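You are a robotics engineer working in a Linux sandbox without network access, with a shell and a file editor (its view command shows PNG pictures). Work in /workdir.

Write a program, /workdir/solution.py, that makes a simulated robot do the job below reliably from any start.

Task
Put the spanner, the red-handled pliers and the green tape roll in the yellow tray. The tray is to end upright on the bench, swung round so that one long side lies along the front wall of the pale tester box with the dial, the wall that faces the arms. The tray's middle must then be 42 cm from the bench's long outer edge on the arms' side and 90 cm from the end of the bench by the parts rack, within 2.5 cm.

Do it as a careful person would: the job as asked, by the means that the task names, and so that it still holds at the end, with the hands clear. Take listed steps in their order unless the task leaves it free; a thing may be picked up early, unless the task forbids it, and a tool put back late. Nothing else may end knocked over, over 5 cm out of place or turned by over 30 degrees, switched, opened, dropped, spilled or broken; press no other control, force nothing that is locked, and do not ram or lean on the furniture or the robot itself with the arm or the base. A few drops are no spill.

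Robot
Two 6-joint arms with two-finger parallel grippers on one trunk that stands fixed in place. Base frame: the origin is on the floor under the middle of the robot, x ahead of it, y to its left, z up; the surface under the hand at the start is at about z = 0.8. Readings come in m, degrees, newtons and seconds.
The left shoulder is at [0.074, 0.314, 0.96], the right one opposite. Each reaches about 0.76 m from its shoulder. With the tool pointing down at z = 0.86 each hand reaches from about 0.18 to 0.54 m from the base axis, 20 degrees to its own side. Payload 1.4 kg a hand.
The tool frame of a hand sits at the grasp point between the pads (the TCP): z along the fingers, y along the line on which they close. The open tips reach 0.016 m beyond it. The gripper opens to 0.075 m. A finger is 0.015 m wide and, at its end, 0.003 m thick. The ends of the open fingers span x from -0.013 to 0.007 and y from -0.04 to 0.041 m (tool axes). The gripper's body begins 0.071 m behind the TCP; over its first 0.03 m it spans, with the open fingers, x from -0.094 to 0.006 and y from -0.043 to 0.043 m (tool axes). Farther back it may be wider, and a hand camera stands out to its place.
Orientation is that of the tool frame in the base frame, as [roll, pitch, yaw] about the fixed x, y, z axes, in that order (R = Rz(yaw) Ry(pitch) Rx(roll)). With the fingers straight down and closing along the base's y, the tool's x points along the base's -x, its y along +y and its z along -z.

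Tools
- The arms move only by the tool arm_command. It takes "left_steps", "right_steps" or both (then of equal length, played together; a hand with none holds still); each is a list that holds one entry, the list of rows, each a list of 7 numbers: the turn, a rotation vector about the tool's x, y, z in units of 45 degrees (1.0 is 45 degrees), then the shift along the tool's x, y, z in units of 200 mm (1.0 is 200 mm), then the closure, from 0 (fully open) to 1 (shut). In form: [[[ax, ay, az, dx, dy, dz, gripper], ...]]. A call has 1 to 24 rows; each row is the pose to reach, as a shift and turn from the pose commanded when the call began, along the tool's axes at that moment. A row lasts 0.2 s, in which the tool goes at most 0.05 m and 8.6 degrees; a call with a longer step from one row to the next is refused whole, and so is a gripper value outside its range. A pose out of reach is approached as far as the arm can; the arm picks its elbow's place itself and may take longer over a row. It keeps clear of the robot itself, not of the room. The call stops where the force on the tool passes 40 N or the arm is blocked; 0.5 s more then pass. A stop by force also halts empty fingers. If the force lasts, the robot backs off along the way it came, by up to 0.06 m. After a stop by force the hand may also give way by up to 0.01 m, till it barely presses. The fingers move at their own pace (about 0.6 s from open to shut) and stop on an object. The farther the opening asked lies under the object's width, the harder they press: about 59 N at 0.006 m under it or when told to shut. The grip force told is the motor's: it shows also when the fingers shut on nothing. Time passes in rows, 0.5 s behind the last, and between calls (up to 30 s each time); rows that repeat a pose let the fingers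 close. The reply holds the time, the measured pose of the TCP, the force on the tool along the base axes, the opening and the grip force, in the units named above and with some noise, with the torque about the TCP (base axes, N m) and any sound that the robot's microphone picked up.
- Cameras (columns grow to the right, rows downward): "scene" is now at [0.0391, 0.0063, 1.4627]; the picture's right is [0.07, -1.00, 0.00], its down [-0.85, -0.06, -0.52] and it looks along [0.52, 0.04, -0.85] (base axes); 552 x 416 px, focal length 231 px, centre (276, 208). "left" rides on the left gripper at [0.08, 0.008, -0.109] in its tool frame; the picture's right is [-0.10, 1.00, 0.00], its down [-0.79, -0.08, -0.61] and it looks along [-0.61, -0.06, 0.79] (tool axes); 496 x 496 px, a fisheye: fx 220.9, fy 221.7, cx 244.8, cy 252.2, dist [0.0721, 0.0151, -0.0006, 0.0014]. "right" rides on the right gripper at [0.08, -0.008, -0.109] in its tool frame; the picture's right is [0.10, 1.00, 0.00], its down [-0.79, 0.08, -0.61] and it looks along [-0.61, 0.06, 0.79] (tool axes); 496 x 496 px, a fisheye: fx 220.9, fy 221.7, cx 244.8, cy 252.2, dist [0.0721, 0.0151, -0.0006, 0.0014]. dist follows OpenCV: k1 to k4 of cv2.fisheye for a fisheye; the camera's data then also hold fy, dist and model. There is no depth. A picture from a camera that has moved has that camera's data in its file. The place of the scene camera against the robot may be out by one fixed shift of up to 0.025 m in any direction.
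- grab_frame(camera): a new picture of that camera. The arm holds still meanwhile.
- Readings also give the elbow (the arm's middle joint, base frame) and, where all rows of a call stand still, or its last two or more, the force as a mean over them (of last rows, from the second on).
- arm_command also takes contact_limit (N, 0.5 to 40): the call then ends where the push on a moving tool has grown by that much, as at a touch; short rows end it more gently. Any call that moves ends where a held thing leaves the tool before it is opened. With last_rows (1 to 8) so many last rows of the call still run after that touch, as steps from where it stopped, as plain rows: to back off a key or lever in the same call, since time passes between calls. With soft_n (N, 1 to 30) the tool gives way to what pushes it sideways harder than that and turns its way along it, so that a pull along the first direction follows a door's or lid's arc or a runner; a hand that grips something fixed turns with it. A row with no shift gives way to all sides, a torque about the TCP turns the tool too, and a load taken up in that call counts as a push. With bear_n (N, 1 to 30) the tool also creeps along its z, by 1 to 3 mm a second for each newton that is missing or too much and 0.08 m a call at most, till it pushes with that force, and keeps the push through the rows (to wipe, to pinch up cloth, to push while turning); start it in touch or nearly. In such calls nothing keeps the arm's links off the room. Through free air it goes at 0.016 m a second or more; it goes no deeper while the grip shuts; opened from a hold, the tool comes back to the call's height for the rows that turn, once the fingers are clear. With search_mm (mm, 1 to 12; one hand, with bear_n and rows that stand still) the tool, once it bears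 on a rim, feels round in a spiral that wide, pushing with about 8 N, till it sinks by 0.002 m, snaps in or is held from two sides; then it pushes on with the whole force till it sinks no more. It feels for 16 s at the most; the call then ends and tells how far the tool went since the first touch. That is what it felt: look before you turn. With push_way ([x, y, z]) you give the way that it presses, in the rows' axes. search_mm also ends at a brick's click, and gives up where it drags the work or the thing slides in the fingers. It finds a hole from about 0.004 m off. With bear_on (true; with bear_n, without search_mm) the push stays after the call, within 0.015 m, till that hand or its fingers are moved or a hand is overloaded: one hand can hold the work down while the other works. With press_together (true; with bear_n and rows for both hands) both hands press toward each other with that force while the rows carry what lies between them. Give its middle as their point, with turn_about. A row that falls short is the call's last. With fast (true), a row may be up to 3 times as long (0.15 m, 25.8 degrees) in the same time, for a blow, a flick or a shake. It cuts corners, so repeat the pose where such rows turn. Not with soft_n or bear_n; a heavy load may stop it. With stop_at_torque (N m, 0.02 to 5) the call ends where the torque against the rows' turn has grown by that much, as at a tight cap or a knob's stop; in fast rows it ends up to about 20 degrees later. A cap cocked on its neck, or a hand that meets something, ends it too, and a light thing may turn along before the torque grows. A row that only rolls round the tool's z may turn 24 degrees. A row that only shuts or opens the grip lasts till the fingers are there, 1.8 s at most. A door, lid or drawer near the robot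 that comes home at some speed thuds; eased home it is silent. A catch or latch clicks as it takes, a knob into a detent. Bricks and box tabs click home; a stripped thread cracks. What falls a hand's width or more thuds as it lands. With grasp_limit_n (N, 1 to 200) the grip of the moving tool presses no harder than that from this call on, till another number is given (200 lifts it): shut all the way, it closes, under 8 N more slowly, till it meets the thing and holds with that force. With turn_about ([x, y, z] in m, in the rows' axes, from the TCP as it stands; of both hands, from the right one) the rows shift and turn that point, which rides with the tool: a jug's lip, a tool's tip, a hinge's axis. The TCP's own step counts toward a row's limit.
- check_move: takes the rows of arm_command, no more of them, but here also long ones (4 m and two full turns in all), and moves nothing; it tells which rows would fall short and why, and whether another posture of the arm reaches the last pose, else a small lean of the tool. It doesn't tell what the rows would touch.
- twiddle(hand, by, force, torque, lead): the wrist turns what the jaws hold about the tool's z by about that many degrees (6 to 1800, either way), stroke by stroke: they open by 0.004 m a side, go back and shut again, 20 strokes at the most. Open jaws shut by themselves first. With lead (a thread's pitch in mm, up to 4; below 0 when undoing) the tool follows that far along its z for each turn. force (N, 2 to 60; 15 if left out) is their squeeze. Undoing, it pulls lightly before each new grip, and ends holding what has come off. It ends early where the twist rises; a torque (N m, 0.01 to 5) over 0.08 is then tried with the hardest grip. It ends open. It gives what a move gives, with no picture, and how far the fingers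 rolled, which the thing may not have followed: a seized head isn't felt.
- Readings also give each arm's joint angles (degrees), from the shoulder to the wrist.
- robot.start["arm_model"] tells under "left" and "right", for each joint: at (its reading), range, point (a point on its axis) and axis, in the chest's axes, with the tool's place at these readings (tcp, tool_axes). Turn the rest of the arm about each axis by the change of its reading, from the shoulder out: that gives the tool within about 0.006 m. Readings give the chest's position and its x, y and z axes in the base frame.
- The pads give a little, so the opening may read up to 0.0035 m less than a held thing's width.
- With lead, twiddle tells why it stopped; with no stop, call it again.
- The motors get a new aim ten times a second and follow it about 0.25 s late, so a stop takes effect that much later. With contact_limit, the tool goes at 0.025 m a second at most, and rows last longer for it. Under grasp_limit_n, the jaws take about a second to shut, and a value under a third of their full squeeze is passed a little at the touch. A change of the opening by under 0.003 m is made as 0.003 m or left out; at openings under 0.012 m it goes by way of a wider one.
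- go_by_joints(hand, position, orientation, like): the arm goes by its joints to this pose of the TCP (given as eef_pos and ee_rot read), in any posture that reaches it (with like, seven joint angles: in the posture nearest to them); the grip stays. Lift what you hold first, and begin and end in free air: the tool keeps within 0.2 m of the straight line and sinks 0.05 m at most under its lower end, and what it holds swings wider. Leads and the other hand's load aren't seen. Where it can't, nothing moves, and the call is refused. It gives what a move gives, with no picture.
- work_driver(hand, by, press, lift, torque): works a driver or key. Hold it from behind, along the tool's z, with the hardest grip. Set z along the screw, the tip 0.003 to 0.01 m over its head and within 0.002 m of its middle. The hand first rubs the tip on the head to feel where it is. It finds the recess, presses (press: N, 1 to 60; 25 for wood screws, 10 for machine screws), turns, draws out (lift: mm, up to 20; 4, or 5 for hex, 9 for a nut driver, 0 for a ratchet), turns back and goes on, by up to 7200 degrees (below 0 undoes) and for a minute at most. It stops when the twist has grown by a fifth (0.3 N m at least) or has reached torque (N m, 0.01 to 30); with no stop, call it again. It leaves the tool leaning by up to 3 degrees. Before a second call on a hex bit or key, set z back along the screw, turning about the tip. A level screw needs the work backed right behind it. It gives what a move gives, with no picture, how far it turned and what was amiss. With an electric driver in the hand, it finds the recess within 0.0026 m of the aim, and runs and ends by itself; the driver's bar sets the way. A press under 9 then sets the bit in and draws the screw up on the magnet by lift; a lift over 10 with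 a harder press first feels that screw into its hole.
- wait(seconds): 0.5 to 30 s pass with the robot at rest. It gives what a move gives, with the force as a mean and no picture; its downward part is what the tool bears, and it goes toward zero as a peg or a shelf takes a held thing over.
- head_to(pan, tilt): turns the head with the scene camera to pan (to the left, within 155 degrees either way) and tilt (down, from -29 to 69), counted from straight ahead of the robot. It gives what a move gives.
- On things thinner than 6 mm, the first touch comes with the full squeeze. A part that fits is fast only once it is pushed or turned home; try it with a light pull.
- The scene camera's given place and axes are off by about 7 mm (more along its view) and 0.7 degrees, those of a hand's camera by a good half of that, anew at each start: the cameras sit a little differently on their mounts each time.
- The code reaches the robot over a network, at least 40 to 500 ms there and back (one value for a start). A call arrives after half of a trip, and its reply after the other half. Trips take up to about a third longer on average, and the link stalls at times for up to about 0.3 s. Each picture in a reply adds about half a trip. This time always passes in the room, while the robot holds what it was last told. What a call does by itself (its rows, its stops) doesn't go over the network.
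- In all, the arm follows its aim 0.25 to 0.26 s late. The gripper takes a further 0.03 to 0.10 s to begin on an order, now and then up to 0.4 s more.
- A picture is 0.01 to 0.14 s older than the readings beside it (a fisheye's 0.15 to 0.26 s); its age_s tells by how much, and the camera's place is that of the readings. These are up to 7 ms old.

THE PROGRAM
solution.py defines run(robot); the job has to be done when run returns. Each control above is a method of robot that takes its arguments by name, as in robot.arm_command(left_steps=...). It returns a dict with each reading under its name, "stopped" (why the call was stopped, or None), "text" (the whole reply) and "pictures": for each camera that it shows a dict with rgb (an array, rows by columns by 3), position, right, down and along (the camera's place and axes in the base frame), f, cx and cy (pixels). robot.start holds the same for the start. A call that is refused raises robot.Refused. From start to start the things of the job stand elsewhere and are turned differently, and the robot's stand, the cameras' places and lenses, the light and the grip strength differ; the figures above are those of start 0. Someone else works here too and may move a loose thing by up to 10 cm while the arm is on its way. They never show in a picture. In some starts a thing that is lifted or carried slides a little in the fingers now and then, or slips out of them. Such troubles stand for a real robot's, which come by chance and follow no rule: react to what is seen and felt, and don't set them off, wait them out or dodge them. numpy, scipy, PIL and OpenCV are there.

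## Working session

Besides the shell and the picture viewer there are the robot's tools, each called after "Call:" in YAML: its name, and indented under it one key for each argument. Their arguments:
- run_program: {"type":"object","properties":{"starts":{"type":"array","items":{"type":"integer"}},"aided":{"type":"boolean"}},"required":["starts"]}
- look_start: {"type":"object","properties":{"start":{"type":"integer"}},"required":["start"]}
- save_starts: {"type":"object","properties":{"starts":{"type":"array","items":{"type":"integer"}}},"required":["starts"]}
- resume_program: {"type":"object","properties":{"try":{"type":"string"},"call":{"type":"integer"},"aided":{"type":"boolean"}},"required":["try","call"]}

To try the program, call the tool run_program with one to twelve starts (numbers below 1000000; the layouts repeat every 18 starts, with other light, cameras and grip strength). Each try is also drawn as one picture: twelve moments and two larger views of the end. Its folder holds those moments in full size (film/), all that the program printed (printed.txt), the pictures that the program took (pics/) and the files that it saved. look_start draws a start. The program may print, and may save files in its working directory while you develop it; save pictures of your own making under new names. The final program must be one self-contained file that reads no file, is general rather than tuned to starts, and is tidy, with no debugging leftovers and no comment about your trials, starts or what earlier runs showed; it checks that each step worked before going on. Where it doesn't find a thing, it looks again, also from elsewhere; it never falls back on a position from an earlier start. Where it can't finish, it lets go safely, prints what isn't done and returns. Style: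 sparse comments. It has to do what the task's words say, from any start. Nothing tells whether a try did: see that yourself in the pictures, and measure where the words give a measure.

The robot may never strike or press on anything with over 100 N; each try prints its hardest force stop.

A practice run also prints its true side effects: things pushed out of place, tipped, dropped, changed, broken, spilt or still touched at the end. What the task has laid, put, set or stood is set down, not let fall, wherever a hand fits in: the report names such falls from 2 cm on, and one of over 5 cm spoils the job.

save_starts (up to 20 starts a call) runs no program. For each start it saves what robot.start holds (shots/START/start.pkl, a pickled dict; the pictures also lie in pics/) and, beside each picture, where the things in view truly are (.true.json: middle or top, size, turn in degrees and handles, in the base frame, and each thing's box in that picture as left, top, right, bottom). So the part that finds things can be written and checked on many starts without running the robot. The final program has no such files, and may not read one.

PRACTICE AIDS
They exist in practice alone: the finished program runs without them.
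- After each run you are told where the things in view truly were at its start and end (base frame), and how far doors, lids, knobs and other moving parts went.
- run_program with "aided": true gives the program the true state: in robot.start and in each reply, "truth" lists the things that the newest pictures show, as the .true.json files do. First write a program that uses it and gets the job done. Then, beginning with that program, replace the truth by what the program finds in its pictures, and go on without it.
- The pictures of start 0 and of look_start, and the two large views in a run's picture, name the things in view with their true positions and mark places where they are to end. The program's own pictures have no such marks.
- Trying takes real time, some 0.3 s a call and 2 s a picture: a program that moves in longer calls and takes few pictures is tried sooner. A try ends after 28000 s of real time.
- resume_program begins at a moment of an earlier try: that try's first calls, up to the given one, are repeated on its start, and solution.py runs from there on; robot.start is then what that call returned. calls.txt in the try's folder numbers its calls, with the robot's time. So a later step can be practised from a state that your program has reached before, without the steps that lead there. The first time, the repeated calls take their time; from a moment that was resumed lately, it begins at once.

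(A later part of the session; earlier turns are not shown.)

View /workdir/v/a.png

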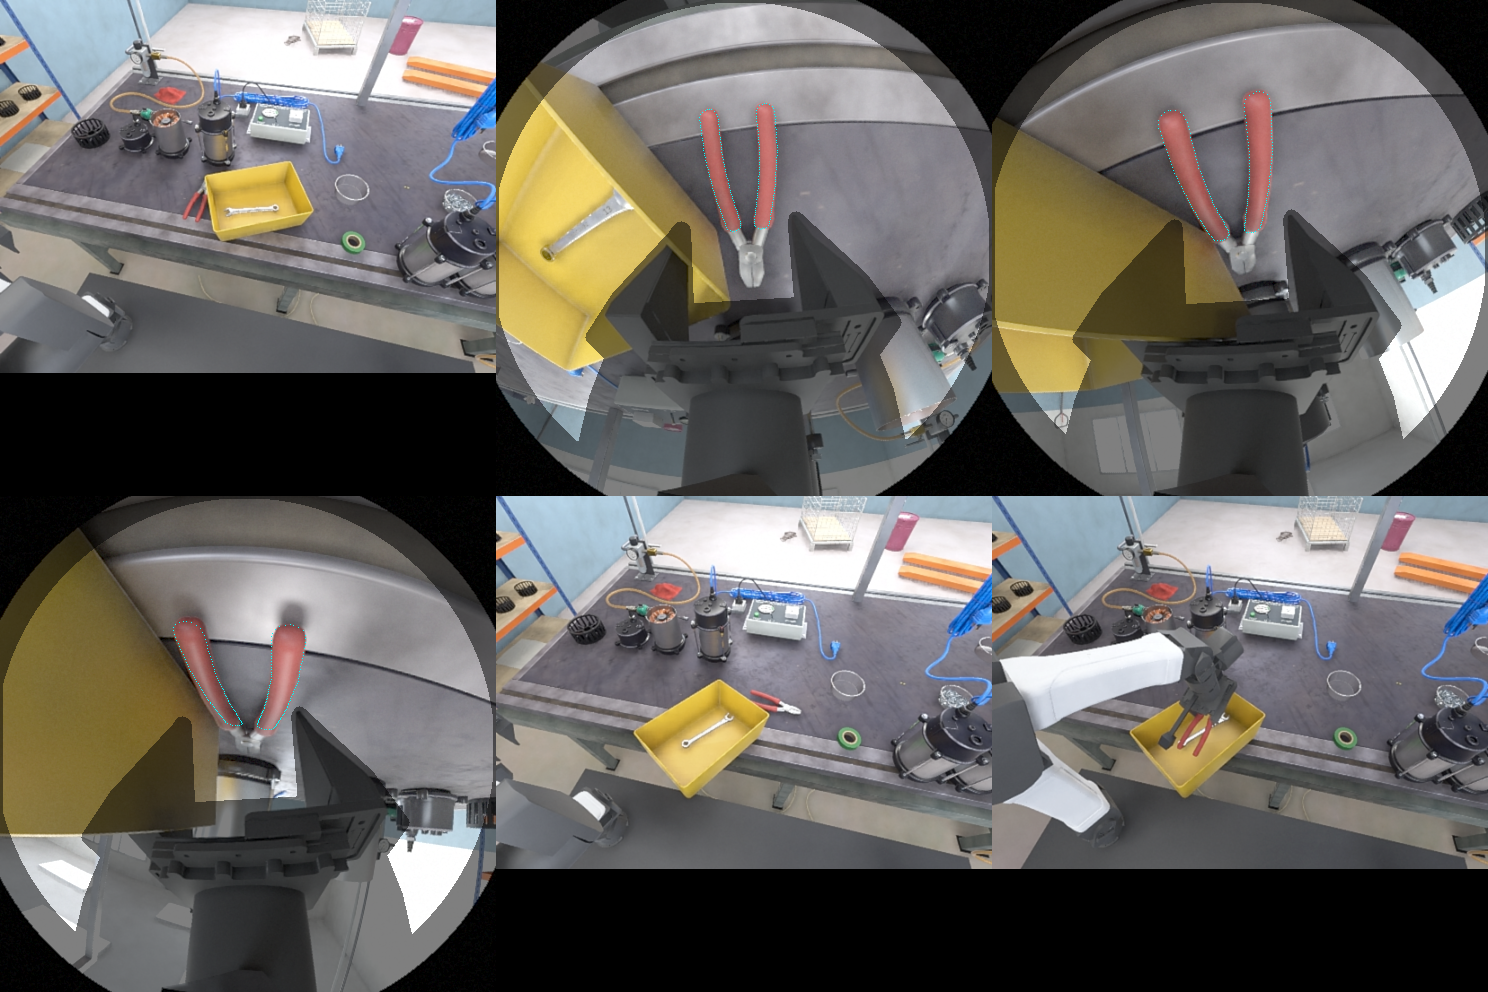

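```bash
cd /workdir; wc -l src/*; cat src/g_job.py
```

```text
   77 src/a_head.py
  256 src/b_view.py
  126 src/c_arm.py
  183 src/d_room.py
    9 src/dev.py
   49 src/e_hand.py
  124 src/f_plan.py
  360 src/g_job.py
  123 src/kin0.py
   14 src/x2.py
   47 src/x_tray1.py
 1368 total
# ---------------------------------------------------------------- the job

HEAD_POSES = (12, 52), (17, 48), (8, 55), (22, 52)
PARKED = {"left": folded("left", 70), "right": folded("right", 50)}
LOOKOUTS = ("left", Place(0.44, 0.25)), ("left", Place(0.44, 0.5)), ("right", Place(0.46, -0.16))
TRIES = 5


def locate(view, thing, about, extent, yaws, least=0.6):
    """The thing's place in a hand camera's view, or None."""
    if thing is SPANNER:
        view = view.without(ndimage.binary_dilation(view.tint("red")[1] > 0.3, disc(3)))
    rough, _ = view.search(thing.outline, Place(*view.onto(about.foot, BENCH_Z)[:2]), (extent, extent), yaws)
    guess, score = max((view.search(thing.outline, Place(*view.onto(rough.foot, z)[:2], z=z), (0.02, 0.02), rough.yaw + rad([-3, 0, 3]))
                        for z in BENCH_Z + np.arange(-0.012, 0.013, 0.004)), key=lambda found: found[1])
    foot, R, support = view.fit(thing.outline, guess, 0.005, 0.004, 0.03)
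    note("sight", name=thing.name, foot=foot, R=R, score=score, support=support, extent=extent, eye=view.eye)  #D
    if (score > 0.4 and support > least) or (thing is not SPANNER and score > 0.65 and support > 0.35):
        return Place(*foot[:2], about.yaw if thing is TAPE else heading(R), foot[2])
    return None


class Job:
    def __init__(self, robot):
        self.robot, self.arms = robot, Arms(robot)
        self.cameras = {hand: HandCamera() for hand in SIDE}
        self.bench = self.room = self.contents = None
        self.held = None  # (thing, where it lay, grasp)
        self.wanted, self.refuted, self.failed = list(THINGS), {}, []
        self.tray_placed = False

    # ---- looking

    def picture(self, camera):
        reply = self.robot.grab_frame(camera=camera)
        note("shot", cam=camera, pic=reply["pictures"][camera], now=self.arms.now, truth=reply.get("truth"))  #D
        return reply["pictures"][camera]

    def hand_view(self, hand):
        self.arms.now = self.robot.wait(seconds=0.5)
        return self.cameras[hand].view(self.picture(hand), *self.arms.pose(hand), self.arms.width(hand))

    def overlook(self, hand, spot):
        out = unit((spot.foot - shoulder(hand)) * [1, 1, 0])
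        q = np.array([lean_to_reach(hand, spot.foot - 0.04 * out + height * UP, grip_axes(np.arctan2(out[1], out[0])))
                      for height in (0.2, 0.25, 0.3)])
        gap = room_round(self.room, hand, *forward(hand, q), hand_spheres(OPEN))
        self.go(hand, q[np.argmax(np.minimum(gap, 0.03))])
        return self.hand_view(hand)

    def survey(self):
        self.tray_placed = False
        self.park()
        self.room = Room(self.bench, self.picture("scene"), self.wanted)
        self.tray_placed = self.tray_error(self.bench.goal) < 0.012

    def track_tray(self):
        """Bring the tray's place up to date while an arm hides part of it; returns how far it has gone."""
        old = self.room.tray
        view = self.bench.corrected(self.picture("scene"))
        foot, R = find_tray(view, old, (0.2, 0.2), old.yaw + rad(np.arange(-40, 41, 4)))
        self.room.tray = Place(*foot[:2], old.yaw + wrap(heading(R) - old.yaw, np.pi))
        return self.tray_error(old)

    def read_tray(self, view):
        """Note what lies in the tray; returns the tray's pose as that hand camera sees it."""
        tray = self.room.tray
        foot, R = find_tray(view, tray, (0.06, 0.06), tray.yaw + rad(np.arange(-8, 9, 2)), 0.012, 0.05)
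        self.contents = Contents(view, foot, R)
        return foot, R

    def tick_off(self, hand):
        self.read_tray(self.overlook(hand, self.room.tray))
        self.wanted = [thing for thing in self.wanted if thing not in self.contents.things]

    def calibrate(self, pan, tilt):
        """Level the scene camera by the bench, and shift it till it sees the tray where a hand camera does."""
        self.arms.now = self.robot.head_to(pan=pan, tilt=tilt)
        self.bench = Bench(self.picture("scene"))
        self.survey()
        for _ in range(4):
            tray = self.room.tray
            view, p = self.overlook("left", tray), self.arms.pose("left")[0]
            self.park()
            if self.track_tray() < 0.008:
                foot, R = self.read_tray(view)
                seen = p + Rotation.from_rotvec(np.cross(R[:, 2], UP)).apply(foot - p)
                note("align", shift=seen - tray.foot, raw=foot - tray.foot)  #D
                self.bench.move((seen - tray.foot)[:2])
                return
        raise Trouble("the tray does not stay still")

    def find(self, thing):
        """Where the scene picture shows the thing; failing that, where a look round with the hands does."""
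        place, refuted = self.room.places.pop(thing, None), self.refuted.pop(thing, None)
        if place and not (refuted and refuted.gap(place) < 0.04):
            return place
        for hand, spot in LOOKOUTS:
            view = self.overlook(hand, spot)
            view.clear *= self.bench.inland(view.ground()) > 0
            place = locate(view.without(view.covered(self.room.tray.to_base(TRAY_HULL), 2)), thing, spot, 0.26, thing.yaws)
            if place:
                return Place(place.x, place.y, place.yaw)
        raise Trouble(f"no sight of the {thing.name}")

    def sight(self, grasp, thing, expected):
        view = self.hand_view(grasp.hand)
        place = (locate(view, thing, expected, 0.025, expected.yaw + rad(np.arange(-12, 13, 2)), 0.72)
                 or locate(view, thing, expected, 0.14, thing.yaws))
        if not place:
            self.refuted[thing] = expected
            self.give_up(grasp, f"the hand camera does not show the {thing.name}")
        return place

    # ---- moving

    def fold_up(self):
        """Draw both arms in from their starting poses, the right one by way of the open middle of the bench."""
        goals = {}
        for hand, side in SIDE.items():
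            p, R = self.arms.pose(hand)
            up = lean_to_reach(hand, p + 0.08 * UP, R)
            outward = -30 if hand == "right" else np.degrees(up[0])
            goals[hand] = [up, np.r_[rad(outward * side), up[1:]], folded(hand, outward), PARKED[hand]]
        self.check(self.arms.swing(goals))

    @staticmethod
    def check(stopped):
        if stopped:
            raise Trouble(f"a move was stopped: {stopped}")

    def go(self, hand, q, but=None):
        """Take a hand to these joint angles, with the other one parked."""
        for other in SIDE.keys() - {hand}:
            self.park_hand(other)
        self.route(hand, q, but)

    def route(self, hand, q, but=None):
        spheres = hand_spheres(self.arms.width(hand), load_of(*self.held) if self.held else None)
        self.check(self.arms.swing({hand: plan_route(self.room, hand, self.arms.joints(hand), q, spheres, bool(self.held), but)}))

    def travel(self, pose, height, but=None):
        self.go(pose.hand, lean_to_reach(pose.hand, pose.p + height * UP, pose.R), but)

    def straight(self, hand, p, R, **options):
        return self.arms.line(hand, *forward(hand, lean_to_reach(hand, p, R)), **options)

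    def rise(self, hand, height=0.14):
        """Straight up, and again if the soft joints leave the hand short of that height over the bench."""
        top = np.array([*self.arms.pose(hand)[0][:2], BENCH_Z + height])
        for _ in range(3):
            p, R = self.arms.pose(hand)
            if p[2] < top[2] - 0.012:
                self.check(self.straight(hand, top, R, step=0.02))

    def lower(self, pose, touch):
        """Creep down to the pose, or with touch till the hand bears on something; returns how far over the pose it is."""
        hand = pose.hand
        for _ in range(12):
            p, R = self.arms.pose(hand)
            over = p[2] - pose.p[2]
            if over < (-0.03 if touch else 0.02):
                break
            count = int(np.clip((over - (0 if touch else 0.008)) / CREEP, 4, 14))
            if over > 0.012:
                aim, axes = forward(hand, lean_to_reach(hand, pose.p + max(over - count * CREEP, 0) * UP, pose.R))
                stopped = self.arms.creep(hand, count, (aim - p) * [1, 1, 0], axes)
            else:
                stopped = self.arms.creep(hand, count, np.zeros(3), R)
            if stopped or p[2] - self.arms.pose(hand)[0][2] < 0.003:
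                return self.arms.pose(hand)[0][2] - pose.p[2]
        if not touch:
            self.check(self.straight(hand, pose.p, pose.R, step=0.008))
        return self.arms.pose(hand)[0][2] - pose.p[2]

    def park_hand(self, hand):
        if abs(self.arms.joints(hand) - PARKED[hand]).max() > rad(12):
            self.rise(hand, 0.13)
            self.route(hand, PARKED[hand])

    def park(self):
        for hand in SIDE:
            self.park_hand(hand)

    # ---- loading

    def holds(self, hand, thing):
        return 0.5 * thing.width < self.arms.width(hand) < thing.width + 0.012

    def approach(self, thing, place):
        self.room.add(thing, place)
        grasp = plan_grasp(self.room, thing, place, self.contents, self.failed)
        note("grasp", name=thing.name, grasp=vars(grasp))  #D
        self.arms.grip(grasp.hand, thing.opening)
        self.travel(grasp, 0.11, thing)
        return grasp

    def aim(self, thing):
        """Bring the open fingers close over the thing, looking on the way; returns its place and the grasp."""
        place = self.find(thing)
        grasp = self.approach(thing, place)
        for _ in range(8):
            seen = self.sight(grasp, thing, place)
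            if seen.gap(place) > 0.03 or abs(wrap(seen.yaw - place.yaw)) > rad(15):
                self.rise(grasp.hand, 0.12)
                self.track_tray()
                place, grasp = seen, self.approach(thing, seen)
                continue
            place, grasp = seen, grasp.carried(place, seen)
            p = self.arms.pose(grasp.hand)[0]
            if p[2] - grasp.p[2] < thing.hover + 0.02 and np.hypot(*(grasp.p - p)[:2]) < 0.005:
                break
            if self.lower(Pose(grasp.hand, grasp.p + thing.hover * UP, grasp.R), touch=False) > 0.02:
                self.give_up(grasp, f"something is in the way of the {thing.name}")
        return place, grasp

    def give_up(self, grasp, reason):
        self.failed.append(grasp)
        raise Trouble(reason)

    def pick(self, thing):
        place, grasp = self.aim(thing)
        hand = grasp.hand
        if self.lower(grasp, touch=True) > 0.012:
            self.give_up(grasp, f"the fingers did not get down beside the {thing.name}")
        seen = locate(self.hand_view(hand), thing, place, 0.12, thing.yaws)
        if seen and seen.gap(place) > 0.03:
            self.give_up(grasp, f"the {thing.name} did not stay between the fingers")
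        self.arms.grip(hand, 0)
        if not self.holds(hand, thing):
            self.give_up(grasp, f"the fingers missed the {thing.name}")
        p, R = self.arms.pose(hand)
        self.held = thing, Place(place.x, place.y, place.yaw), Pose(hand, np.array([*p[:2], grasp.p[2] - place.z + BENCH_Z]), R)
        self.rise(hand)

    def put(self):
        thing, place, grasp = self.held
        for _ in range(4):
            release = plan_release(self.room, thing, place, grasp, self.contents)
            note("release", name=thing.name, grasp=vars(release))  #D
            self.travel(release, 0.13, thing)
            self.check(self.straight(grasp.hand, release.p + 0.12 * UP, release.R))
            down = self.track_tray() < 0.008 and self.holds(grasp.hand, thing) and self.lower(release, touch=True) < 0.035
            if not self.holds(grasp.hand, thing):
                raise Trouble(f"the fingers lost the {thing.name}")
            if down and self.track_tray() < 0.02:
                self.let_go()
                return
            self.rise(grasp.hand)
        raise Trouble(f"the {thing.name} would not go down into the tray")

    def let_go(self):
        hand, self.held = self.held[2].hand, None
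        self.arms.grip(hand, self.arms.width(hand) + 0.016)
        self.rise(hand)

    def load(self, thing, again):
        if again:
            self.tick_off("left")
        if thing in self.wanted:
            self.pick(thing)
            hand = self.held[2].hand
            self.put()
            self.tick_off(hand)
        if thing in self.wanted:
            raise Trouble(f"no sight of the {thing.name} in the tray")

    # ---- the tray

    def tray_error(self, target):
        return self.room.tray.gap(target) + 0.15 * abs(wrap(self.room.tray.yaw - target.yaw))

    def slide_tray(self):
        hand = "right"
        self.arms.grip(hand, 0.06)
        for _ in range(4):
            way = plan_slide(self.room.tray, self.bench.goal)
            grip = plan_wall_grip(self.room, way)
            note("wallgrip", grasp=vars(grip))  #D
            self.travel(grip, 0.08)
            self.check(self.straight(hand, grip.p + 0.065 * UP, grip.R))
            if self.track_tray() < 0.008:
                break
        else:
            raise Trouble("the tray does not stay still")
        if self.lower(grip, touch=False) > 0.015 or not 0.001 < self.arms.grip(hand, 0) < 0.009:
            raise Trouble("the fingers missed the tray's wall")
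        self.track_tray()
        for target in way:
            for _ in range(8):
                tray = self.room.tray
                if self.tray_error(target) < (0.005 if target is way[-1] else 0.012):
                    break
                share = min(1, 0.07 / self.tray_error(target), 0.7 if target is way[-1] and tray.gap(target) > 0.02 else 1)
                step = Place(*(np.array([tray.x, tray.y, tray.yaw]) * (1 - share) + share * np.array([target.x, target.y, target.yaw])))
                aim = Pose(hand, *self.arms.pose(hand)).carried(tray, step)
                self.check(self.arms.line(hand, aim.p, aim.R, step=0.008))
                self.track_tray()
                note("slide", step=vars(step), tray=vars(self.room.tray))  #D
                if self.tray_error(step) > 0.03:
                    raise Trouble("the tray does not follow the hand")
        self.free_hands()

    # ---- all of it

    def free_hands(self):
        """Lay back what a hand still holds, and get the hands open and off the bench."""
        if self.held and self.holds(self.held[2].hand, self.held[0]):
            thing, _, grasp = self.held
            with suppress(Trouble):
                self.rise(grasp.hand)
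                self.travel(grasp, 0.11, thing)
            with suppress(Trouble):
                self.lower(grasp, touch=True)
                self.let_go()
        self.held = None
        for hand in SIDE:
            with suppress(Trouble):
                if self.arms.closure[hand] == 1:
                    self.arms.grip(hand, self.arms.width(hand) + 0.03)
                self.rise(hand)

    def attempt(self, step, *args):
        try:
            step(*args)
        except Trouble as trouble:
            print(f"Setback: {trouble}.")
            note("trouble", text=str(trouble))  #D
            self.free_hands()
            return False
        return True

    def work(self):
        if not any(self.attempt(self.fold_up) for _ in range(3)):
            return
        if not any(self.attempt(self.calibrate, *head) for head in HEAD_POSES):
            return
        tries = Counter()
        while any(self.attempt(self.survey) for _ in range(3)):
            thing = next((thing for thing in self.wanted if tries[thing] < TRIES), None)
            if thing:
                self.attempt(self.load, thing, tries[thing] > 0)
            elif not self.tray_placed and tries["tray"] < TRIES:
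                self.attempt(self.slide_tray)
            else:
                return
            tries[thing or "tray"] += 1


def run(robot):
    job = Job(robot)
    try:  #D
        job.work()  #D
    finally:  #D
        dump()  #D
    job.work()  #F
    for thing in job.wanted:
        print(f"Not done: putting the {thing.name} in the tray.")
    if not job.tray_placed:
        print("Not done: setting the tray along the tester box.")
```

```bash
cd /workdir; cat src/f_plan.py src/e_hand.py src/d_room.py
```

```text
# ---------------------------------------------------------------- planning

PAD = np.array([-0.002, 0.0, 0.010])


@dataclass
class Pose:
    hand: str
    p: np.ndarray
    R: np.ndarray
    cost: float = 0.0

    def carried(self, old, new):
        """The same pose relative to a thing that has gone from old to new."""
        return Pose(self.hand, new.to_base(old.to_own(self.p)), turn(2, new.yaw - old.yaw) @ self.R, self.cost)


def lack(value, wanted):
    return (np.maximum(wanted - value, 0) / 0.01)**2


def apply(R, points):
    return points @ np.swapaxes(R, -1, -2)


def room_round(room, hand, p, R, spheres, but=None):
    """The least gap that hand and forearm leave at each pose."""
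    joints = links(hand, inverse(hand, p, R)[0])[0]
    arm = between(np.eye(4)[1:], 9) @ joints
    points = np.concatenate([p[..., None, :] + apply(R, spheres[:, :3]), arm], -2)
    return np.min(room.clearance(points, but) - np.r_[spheres[:, 3], np.full(9, 0.04)], -1)


def best_from_above(room, hand, p, R, cost, spheres, but=None):
    """Of these poses, the one that is easiest to reach and to come straight down to."""
    cost = cost + sum(lack(inverse(hand, p + rise * UP, R)[1], 0.02) for rise in (0, 0.03))
    keep = np.argsort(cost)[:2500]
    p, R = p[keep], R[keep]
    gap = np.min([room_round(room, hand, p + rise * UP, R, spheres, but) for rise in (0, 0.025, 0.05, 0.08)], 0)
    cost = cost[keep] + lack(gap, 0.03) + 4 * lack(gap, 0.02)
    k = np.argmin(cost)
    return Pose(hand, p[k], R[k], cost[k])


def load_of(thing, place, grasp):
    return np.c_[(place.to_base(thing.centres()) - grasp.p) @ grasp.R, np.minimum(thing.discs[:, 1], 0.03)]


def plan_grasp(room, thing, place, contents, failed):
    """The grasp that suits both the thing's place and its place in the tray, unlike those that have failed there."""
    turns = rad(np.arange(0, 360, 15 if thing is TAPE else 180))
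    yaw, roll, rank = mesh(place.yaw + turns, rad([0, 7, -7, 14, -14]), np.arange(len(thing.spots))).reshape(-1, 3).T
    spots = place.to_base(np.outer(np.take(thing.spots, rank.astype(int)), [1, 0, 0]))
    tips = mesh([0.005, -0.013], np.array([-0.5, 0.5]) * thing.width, [TIP]).reshape(-1, 3)
    options = []
    for hand, pitch in itertools.product(SIDE, rad([-10, 0, 8, 16, 24, 32, 40])):
        R = grip_axes(yaw, pitch, roll)
        p = spots - R @ PAD
        p[:, 2] = place.z - apply(R, tips)[..., 2].min(1)
        cost = 2 * abs(pitch) + (pitch / rad(34))**4 + (0.5 + 25 * thing.width) * (roll / rad(7))**2 + 0.6 * rank
        cost += 0.5 * abs(inverse(hand, p, R)[0][:, 5])
        for old in failed:
            if np.linalg.norm(old.p - place.foot) < 0.06:
                cost += 12 * np.exp(-(Rotation.from_matrix(old.R.T @ R).magnitude() / rad(20))**2)
        options.append(best_from_above(room, hand, p, R, cost, hand_spheres(thing.opening), thing))
    options = [grasp for grasp in options if grasp.cost < min(other.cost for other in options) + 15]
    return min(options, key=lambda grasp: grasp.cost + plan_release(room, thing, place, grasp, contents).cost)


def plan_release(room, thing, place, grasp, contents):
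    """Where in the tray to lay a thing taken from place."""
    x, y, yaw, lean = mesh(np.arange(-0.08, 0.081, 0.01), np.arange(-0.05, 0.051, 0.0125), rad(np.arange(0, 360, 10)),
                           rad([0, 7, 14, 22])).reshape(-1, 4).T
    discs = np.stack([x, y], 1)[:, None] + thing.discs[:, :1] * np.stack([np.cos(yaw), np.sin(yaw)], 1)[:, None]
    margin = np.min(TRAY_FOOT - abs(discs) - thing.discs[:, 1:], (1, 2))
    overlap = contents.taken.query(discs)[0] < thing.discs[:, 1] + 0.004
    cost = lack(margin, 0.025) + 3 * np.mean(overlap, 1) + (lean / rad(9))**2 * (0.4 if thing is TAPE else 1)
    x, y, yaw, lean, cost = (column[margin > 0.008] for column in (x, y, yaw, lean, cost))
    middle = room.tray.to_base(np.c_[x, y, np.full(len(x), TRAY_FLOOR)])
    out = np.arctan2(*(middle - shoulder(grasp.hand)).T[1::-1])
    change = turn(2, out) @ turn(1, -lean) @ turn(2, room.tray.yaw + yaw - place.yaw - out)
    spheres = hand_spheres(thing.width + 0.015, load_of(thing, place, grasp))
    return best_from_above(room, grasp.hand, middle + change @ (grasp.p - place.foot), change @ grasp.R, cost, spheres, thing)


def plan_route(room, hand, start, goal, spheres, loaded, but):
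    """Joint angles to pass on a short way that keeps clear of everything, and keeps a load low over the bench."""
    def stops(q):
        p, R = forward(hand, q)
        spots = [np.array([*(p[:2] - back * turn(2, q[0])[:2, 0]), z]) for back in (0, 0.06) for z in (0.96, 1.0, 1.06, 1.14)]
        return [q, *(lean_to_reach(hand, spot, R) for spot in spots), folded(hand, np.degrees(q[0]) * SIDE[hand])]

    def cost(vias):
        p, R = forward(hand, between(vias, 37))
        steps = np.linalg.norm(np.diff(p + R @ WRIST_IN_TOOL, axis=0), axis=1) + np.linalg.norm(np.diff(p, axis=0), axis=1)
        lowest = np.min(apply(R, spheres[:, :3])[..., 2] + p[:, 2:], 1) - BENCH_Z
        gap = np.minimum(room_round(room, hand, p, R, spheres, but), lowest)
        risk = lack(gap, 0.045) + loaded * (0.1 * lack(room.bench.inland(p), 0.1) + 0.02 * lack(BENCH_Z + 0.15, p[:, 2]))
        return np.sum(steps * (1 + risk[1:] + risk[:-1]))

    return min(([start, a, b, goal] for a in stops(start) for b in stops(goal)), key=cost)[1:]


def plan_slide(tray, goal):
    """The tray's way: to a spot straight in front of its goal with room to swing, round, and up to the wall."""
    swing = Place(*goal.to_base([0, -0.18, 0])[:2], goal.yaw)
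    off = goal.to_own(tray.foot)
    if abs(off[0]) < 0.03 and abs(wrap(tray.yaw - goal.yaw)) < rad(8):
        return [Place(*goal.to_base([0, min(off[1], -0.02), 0])[:2], goal.yaw), goal]
    return [Place(swing.x, swing.y, tray.yaw), swing, goal]


def plan_wall_grip(room, way):
    """A pinch on the right end wall of the tray that the right hand can keep all the way."""
    along, pitch = mesh(np.arange(-0.06, 0.041, 0.01), rad(np.arange(20, 51, 5))).reshape(-1, 2).T
    slope = np.arctan2(TRAY_RIM[0] - TRAY_FOOT[0], TRAY_HEIGHT)
    height = TRAY_HEIGHT - 0.024
    p = np.c_[np.full(len(along), TRAY_FOOT[0] + height * np.tan(slope) - 0.0015), along, np.full(len(along), height)]
    R = grip_axes(np.pi / 2, pitch, slope)
    cost = lack(TRAY_RIM[1] + along - 0.024 * np.tan(pitch), 0.04)
    cost += sum(lack(inverse("right", stop.to_base(p), turn(2, stop.yaw) @ R)[1], 0.03) for stop in way)
    return best_from_above(room, "right", room.tray.to_base(p), turn(2, room.tray.yaw) @ R, cost, hand_spheres(OPEN)[-5:])


# ---------------------------------------------------------------- the hand's shape and camera

MIRROR = np.array([1, -1, 1])


def hand_spheres(opening, load=None):
    """Rows of (x, y, z, radius) in the tool frame that cover the hand and what it holds."""
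    g = opening / 2
    half = np.array([(-0.003, g + 0.002, 0.012, 0.005), (0.0, g + 0.003, -0.008, 0.006), (-0.028, g + 0.003, -0.008, 0.006),
                     *[(x, g + 0.007, -0.03, 0.008) for x in (-0.002, -0.025, -0.048)],
                     *[(x, g + 0.011, -0.056, 0.013) for x in (-0.007, -0.03, -0.052, -0.075)],
                     *[(x, y, -0.085, 0.016) for x in (-0.01, -0.032, -0.056, -0.078) for y in (0.011, 0.033)]])
    middle = [(-0.044, 0, -0.12, 0.033), (-0.044, 0, -0.15, 0.033), (0.08, 0, -0.109, 0.018), (0.05, 0, -0.12, 0.012), (0.015, 0, -0.125, 0.012)]
    return np.vstack([half, half * [*MIRROR, 1], middle] + ([] if load is None else [load]))


def finger_edges(opening):
    """Points on the fingers' outlines as their camera sees them, and outward normals."""
    z = np.linspace(0.015, -0.05, 14)
    inner = np.linspace([0.002, 0, 0.014], [-0.04, -0.002, -0.04], 14)
    outer = np.c_[np.interp(-z, [-0.016, 0], [0.004, 0.006]), np.interp(-z, [-0.016, 0.015, 0.05], [0.002, 0.007, 0.022]), z]
    points = np.vstack([inner, outer]) + [0, opening / 2, 0]
    normals = np.outer(np.repeat([-1, 1], 14), [0, 1, 0])
    return np.vstack([points, points * MIRROR]), np.vstack([normals, normals * MIRROR])


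class HandCamera:
    """Learns from the fingers in its pictures how the camera really sits, and blanks the hand out."""
    SHIFTS = mesh(*[np.linspace(-0.01, 0.01, 21)] * 3).reshape(-1, 3)

    def __init__(self):
        self.evidence = -500 * np.sum(self.SHIFTS**2, 1)

    def view(self, picture, p, R, opening, load=None):
        view = View(picture)
        points, normals = finger_edges(opening)
        if load is None and opening > 0.03:
            grey = np.log(view.rgb.max(2) + 8)
            outside, inside = (sample(grey, view.pixels(p + (points + side * normals - self.SHIFTS[:, None]) @ R.T))
                               for side in (0.0012, -0.0012))
            self.evidence = self.evidence + np.tanh((outside - inside) / 0.15).mean(1)
        view.eye = view.eye + R @ self.SHIFTS[np.argmax(self.evidence)]
        finger = np.vstack([points[:28], mesh([0.006, -0.02], opening / 2 + np.array([0, 0.026]), [-0.075]).reshape(-1, 3)])
        body = mesh([-0.094, -0.02, 0.008], np.linspace(-0.048, 0.048, 5), [-0.062, -0.1, -0.19]).reshape(-1, 3)
        for part in [finger, finger * MIRROR, body] + ([] if load is None else [load]):
            view.clear *= ~view.covered(p + part @ R.T, 4)
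        return view


# ---------------------------------------------------------------- the bench and what stands on it

PLIERS_HEAD_CM2 = 20


def disc(radius):
    return cv2.getStructuringElement(cv2.MORPH_ELLIPSE, (2 * radius + 1, 2 * radius + 1))


def find_tray(view, about, extent, yaws, height=1e-5, tilt=1e-5):
    guess, score = view.search(TRAY, about, extent, yaws)
    foot, R, support = view.fit(TRAY, guess, 0.02, height, tilt)
    note("tray", guess=guess, score=score, foot=foot, R=R, support=support)  #D
    if support < 0.3:
        raise Trouble("the tray is not in sight")
    return foot, R


class Bench:
    """Sets the scene camera right by the mat's borders and the tray's size, and measures where the tray is to go."""

    def __init__(self, picture):
        self.twist, self.shift = np.eye(3), np.zeros(3)
        view = View(picture)
        foot, R = find_tray(view, Place(0.55, 0.0), (0.25, 0.35), ALL_ROUND[:45], 0.05, 0.03)
        near, far, end = (unit(np.cross(*(line - view.eye))) for line in self.borders(view, foot))
        length = np.cross(near, far)
        up = unit(np.cross(length, np.cross(end, length)))
        self.twist = Rotation.from_rotvec(np.cross(up * np.sign(up[2]), UP)).as_matrix()
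        foot, R = find_tray(self.corrected(picture), Place(*foot[:2]), (0.06, 0.06), [heading(R)], 0.05)
        self.shift[2] = BENCH_Z - foot[2]
        view = self.corrected(picture)
        near, _, end = self.borders(view, foot)
        edge = Place(*near[0, :2], np.arctan2(*(near[0] - near[1])[1::-1]) - np.pi / 2)
        self.corner = Place(*edge.to_base([0, edge.to_own(end)[:, 1].mean(), 0])[:2], edge.yaw)
        self.spot = np.array([GOAL_FROM_EDGE - EDGE_BEYOND_MAT, END_BEYOND_MAT - GOAL_FROM_END, 0])
        self.wall = 0.0
        with suppress(Trouble):
            wall = self.corner.to_own(view.border(self.goal.foot[:2], edge.yaw, (0.07, 0.15), np.arange(-0.04, 0.12, 0.002)))
            gap = wall[:, 0].mean() - self.spot[0] - TRAY_RIM[1]
            if abs(gap) < 0.025:
                self.wall = np.arctan2(*(wall[1] - wall[0])[1::-1]) - np.pi / 2
                self.spot[0] += np.clip(gap - 0.008, -0.012, 0)

    def inland(self, points):
        """How far the points are inside the bench's near edge."""
        return self.corner.to_own(points)[..., 0] + EDGE_BEYOND_MAT

    @property
    def goal(self):
        return Place(*self.corner.to_base(self.spot)[:2], self.corner.yaw + self.wall - np.pi / 2)

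    def move(self, shift):
        self.shift[:2] += shift
        self.corner = Place(*(self.corner.foot[:2] + shift), self.corner.yaw)

    @staticmethod
    def borders(view, tray):
        along = np.arange(-0.55, 0.55, 0.004)
        near = view.border((tray[0], tray[1] + 0.2), np.pi, (-0.1, 0.35), along)
        far = view.border((near[:, 0].mean(), tray[1] + 0.2), 0, (0.55, 1.0), along)
        depth = (far - near)[:, 0].mean()
        end = view.border((near[:, 0].mean(), tray[1]), np.pi / 2, (0.55, 1.2), np.arange(0.03 - depth, -0.03, 0.003))
        return near, far, end

    def corrected(self, picture):
        view = View(picture)
        view.axes, view.eye = view.axes @ self.twist.T, view.eye + self.shift
        return view

    def view(self, picture):
        """A corrected view of the bench top alone, with the stripes of its rail evened out."""
        view = self.corrected(picture)
        x, y, _ = np.moveaxis(self.corner.to_own(view.ground()), -1, 0)
        view.clear *= (x > -EDGE_BEYOND_MAT - 0.03) & (x < 0.75) & (y < 0)
        row = np.clip((x + 0.2) / 0.001, 0, 215).astype(int)
        seen = (view.clear > 0) & (y < -0.15) & (y > -1.15)
        profile = ndimage.median(view.tint("pale")[1], np.where(seen, row, -1), np.arange(216))
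        view.stripes = np.nan_to_num(np.float32(profile))[row]
        return view


def clutter(view, known, behind_tray, ground):
    """How high something unknown may stand on the ground points: up to where bare bench shows behind them."""
    seen = (view.clear > 0) & ~known
    grey = cv2.GaussianBlur(view.tint("pale")[1], (0, 0), 0.8)
    colour = np.log(view.rgb + 20)
    colour -= colour.mean(2, keepdims=True)
    colour = np.linalg.norm(cv2.GaussianBlur(colour - np.median(colour[seen], 0), (0, 0), 1), axis=2)
    busy = (abs(grey - cv2.medianBlur(grey, 5)) > 0.04) | (colour > 0.2)
    bare = np.float32(seen & ~busy & (abs(grey) < 0.25))
    grey -= cv2.GaussianBlur(grey * bare, (0, 0), 25) / (cv2.GaussianBlur(bare, (0, 0), 25) + 1e-3)
    dark = ndimage.binary_opening(seen & (grey < -0.24), disc(1))
    lines = ndimage.binary_dilation(seen & (grey - cv2.medianBlur(grey, 5) > 0.025), disc(2))
    patches = ndimage.label(~lines)[0]
    size = np.bincount(patches.ravel())[patches]
    ringed = ndimage.binary_dilation((size > 120) & (size < 900) & ~known, disc(3))
    busy = ndimage.binary_opening(seen & (busy | (grey > 0.13) | dark), np.ones((2, 1)))
    busy = ndimage.binary_opening(ndimage.binary_closing(busy, disc(6)), disc(5))

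    step, radii = 0.005, np.arange(0, 1.6, 0.005)
    fan = [*view.eye[:2], BENCH_Z] + radii[:, None, None] * turn(2, step * np.arange(-300, 301))[:, :, 0]
    busy, dark, ringed, unseen = (sample(np.float32(mask), view.pixels(fan)) > 0.5 for mask in (busy, dark, ringed, behind_tray))
    # Shiny housings mirror the bench, so what lies between a dark foot and the next clutter counts as clutter too.
    after_dark = ndimage.maximum_filter1d(dark, 41, 0, origin=20)
    busy |= after_dark & ndimage.binary_closing(busy | dark, np.ones((41, 1)))
    busy = ndimage.binary_opening(busy, np.ones((3, 5)))
    heights, end = np.zeros(busy.shape), np.zeros(busy.shape[1])
    for k in reversed(range(len(radii))):
        end = np.maximum(end * (busy[k] | unseen[k]), radii[k] * busy[k])
        heights[k] = (view.eye[2] - BENCH_Z) * (end > 0) * (1 - radii[k] / np.maximum(end, step))
    # Of a clear tub only the rim shows, and it stands nearer than it seems.
    heights = np.maximum(heights, 0.06 * ndimage.maximum_filter1d(ringed, 9, 0, origin=-4))
    x, y, _ = np.moveaxis(ground - view.eye, -1, 0)
    return ndimage.map_coordinates(heights, [np.hypot(x, y) / step, np.arctan2(y, x) / step + 300], order=0)


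class Room:
    """What one scene picture tells: where the tray and the wanted things are, and what has to be kept clear of."""
    LOW, CELL, SHAPE = np.array([0.1, -0.85, BENCH_Z]), 0.01, (90, 170, 40)

    def __init__(self, bench, picture, wanted):
        self.bench, self.view, self.places = bench, bench.view(picture), {}
        foot, R = find_tray(self.view, Place(0.55, 0.0), (0.25, 0.35), ALL_ROUND[:45])
        self.tray = Place(*foot[:2], bench.goal.yaw + wrap(heading(R) - bench.goal.yaw, np.pi))
        self.behind_tray = self.known = self.view.covered(self.tray.to_base(TRAY_HULL), 2)
        self.cells = self.LOW + self.CELL * mesh(*map(np.arange, self.SHAPE))
        self.beside_tray = np.any(abs(self.tray.to_own(self.cells[:, :, 0])[..., :2]) > TRAY_RIM + 0.02, -1)
        self.chart()
        for thing in reversed(wanted):
            hidden = self.known
            if thing is SPANNER:
                tall = clutter(self.view, self.known, self.behind_tray, self.view.ground()) > 0.03
                hidden = hidden | ndimage.binary_dilation(tall, disc(3))
            place, score = self.view.without(hidden).search(thing.outline, Place(0.46, 0.0), (0.24, 0.7), thing.yaws)
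            note("scene", name=thing.name, place=place, score=score)  #D
            if score > 0.33:
                self.add(thing, place)

    def add(self, thing, place):
        self.places[thing] = place
        self.known = self.known | self.view.covered(place.to_base(thing.hull()), 2)
        self.chart()

    def chart(self):
        heights = clutter(self.view, self.known, self.behind_tray, self.cells[:, :, 0]) * self.beside_tray
        solid = self.cells[..., 2] < BENCH_Z + np.minimum(heights, 0.3)[..., None] - 0.015
        self.distance = self.CELL * (ndimage.distance_transform_edt(~solid) - ndimage.distance_transform_edt(solid))

    def clearance(self, points, but=None):
        """How far the points are from the clutter, the tray's walls and the things on the bench."""
        gap = ndimage.map_coordinates(self.distance, np.moveaxis(points - self.LOW, -1, 0) / self.CELL, order=1, mode="nearest")
        own = self.tray.to_own(points)
        wall = np.max(abs(own[..., :2]) - TRAY_FOOT - (TRAY_RIM - TRAY_FOOT) * np.clip(own[..., 2:] / TRAY_HEIGHT, 0, 1), -1)
        gap = np.minimum(gap, np.hypot(wall, np.maximum(own[..., 2] - TRAY_HEIGHT, 0)))
        for thing, place in self.places.items():
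            if thing is not but:
                gap = np.minimum(gap, thing.distance(place.to_own(points)) + 0.015)
        return gap


class Contents:
    """What a hand camera sees on the tray's floor: which things, told by their colours, and which spots are taken."""

    def __init__(self, view, foot, R):
        cells = plane(*(np.arange(-half, half, 0.002) for half in TRAY_FOOT), 0.012)
        points = foot + cells @ R.T
        at, at_rim = view.pixels(points), (view.onto(points, foot[2] + TRAY_HEIGHT) - foot) @ R
        seen = (sample(view.clear, at) > 0.99) & np.all(abs(at_rim[..., :2]) < TRAY_RIM - 0.005, -1)
        if seen.mean() < 0.5:
            raise Trouble("the tray's floor is not in sight")
        red, green = (seen & (sample(view.tint(colour)[1], at) > 0.3) for colour in ("red", "green"))
        saturation = sample(1 - view.rgb.min(2) / (view.rgb.max(2) + 1), at)
        steel = seen & (saturation < 0.72 * np.median(saturation[seen]))
        steel &= ~ndimage.binary_fill_holes(ndimage.binary_dilation(green, disc(3))) & ~ndimage.binary_dilation(red, disc(2))
        cm2 = {thing: 0.04 * mask.sum() for thing, mask in ((SPANNER, steel), (PLIERS, red), (TAPE, green))}
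        note("contents", seen=round(seen.mean(), 2), area=np.array(list(cm2.values())))  #D
        if cm2[PLIERS] > 7:
            cm2[SPANNER] -= PLIERS_HEAD_CM2
        self.things = {thing for thing, area in cm2.items() if area > 7}
        self.taken = KDTree(np.vstack([cells[steel | red | green][:, :2], [1, 1]]))
```

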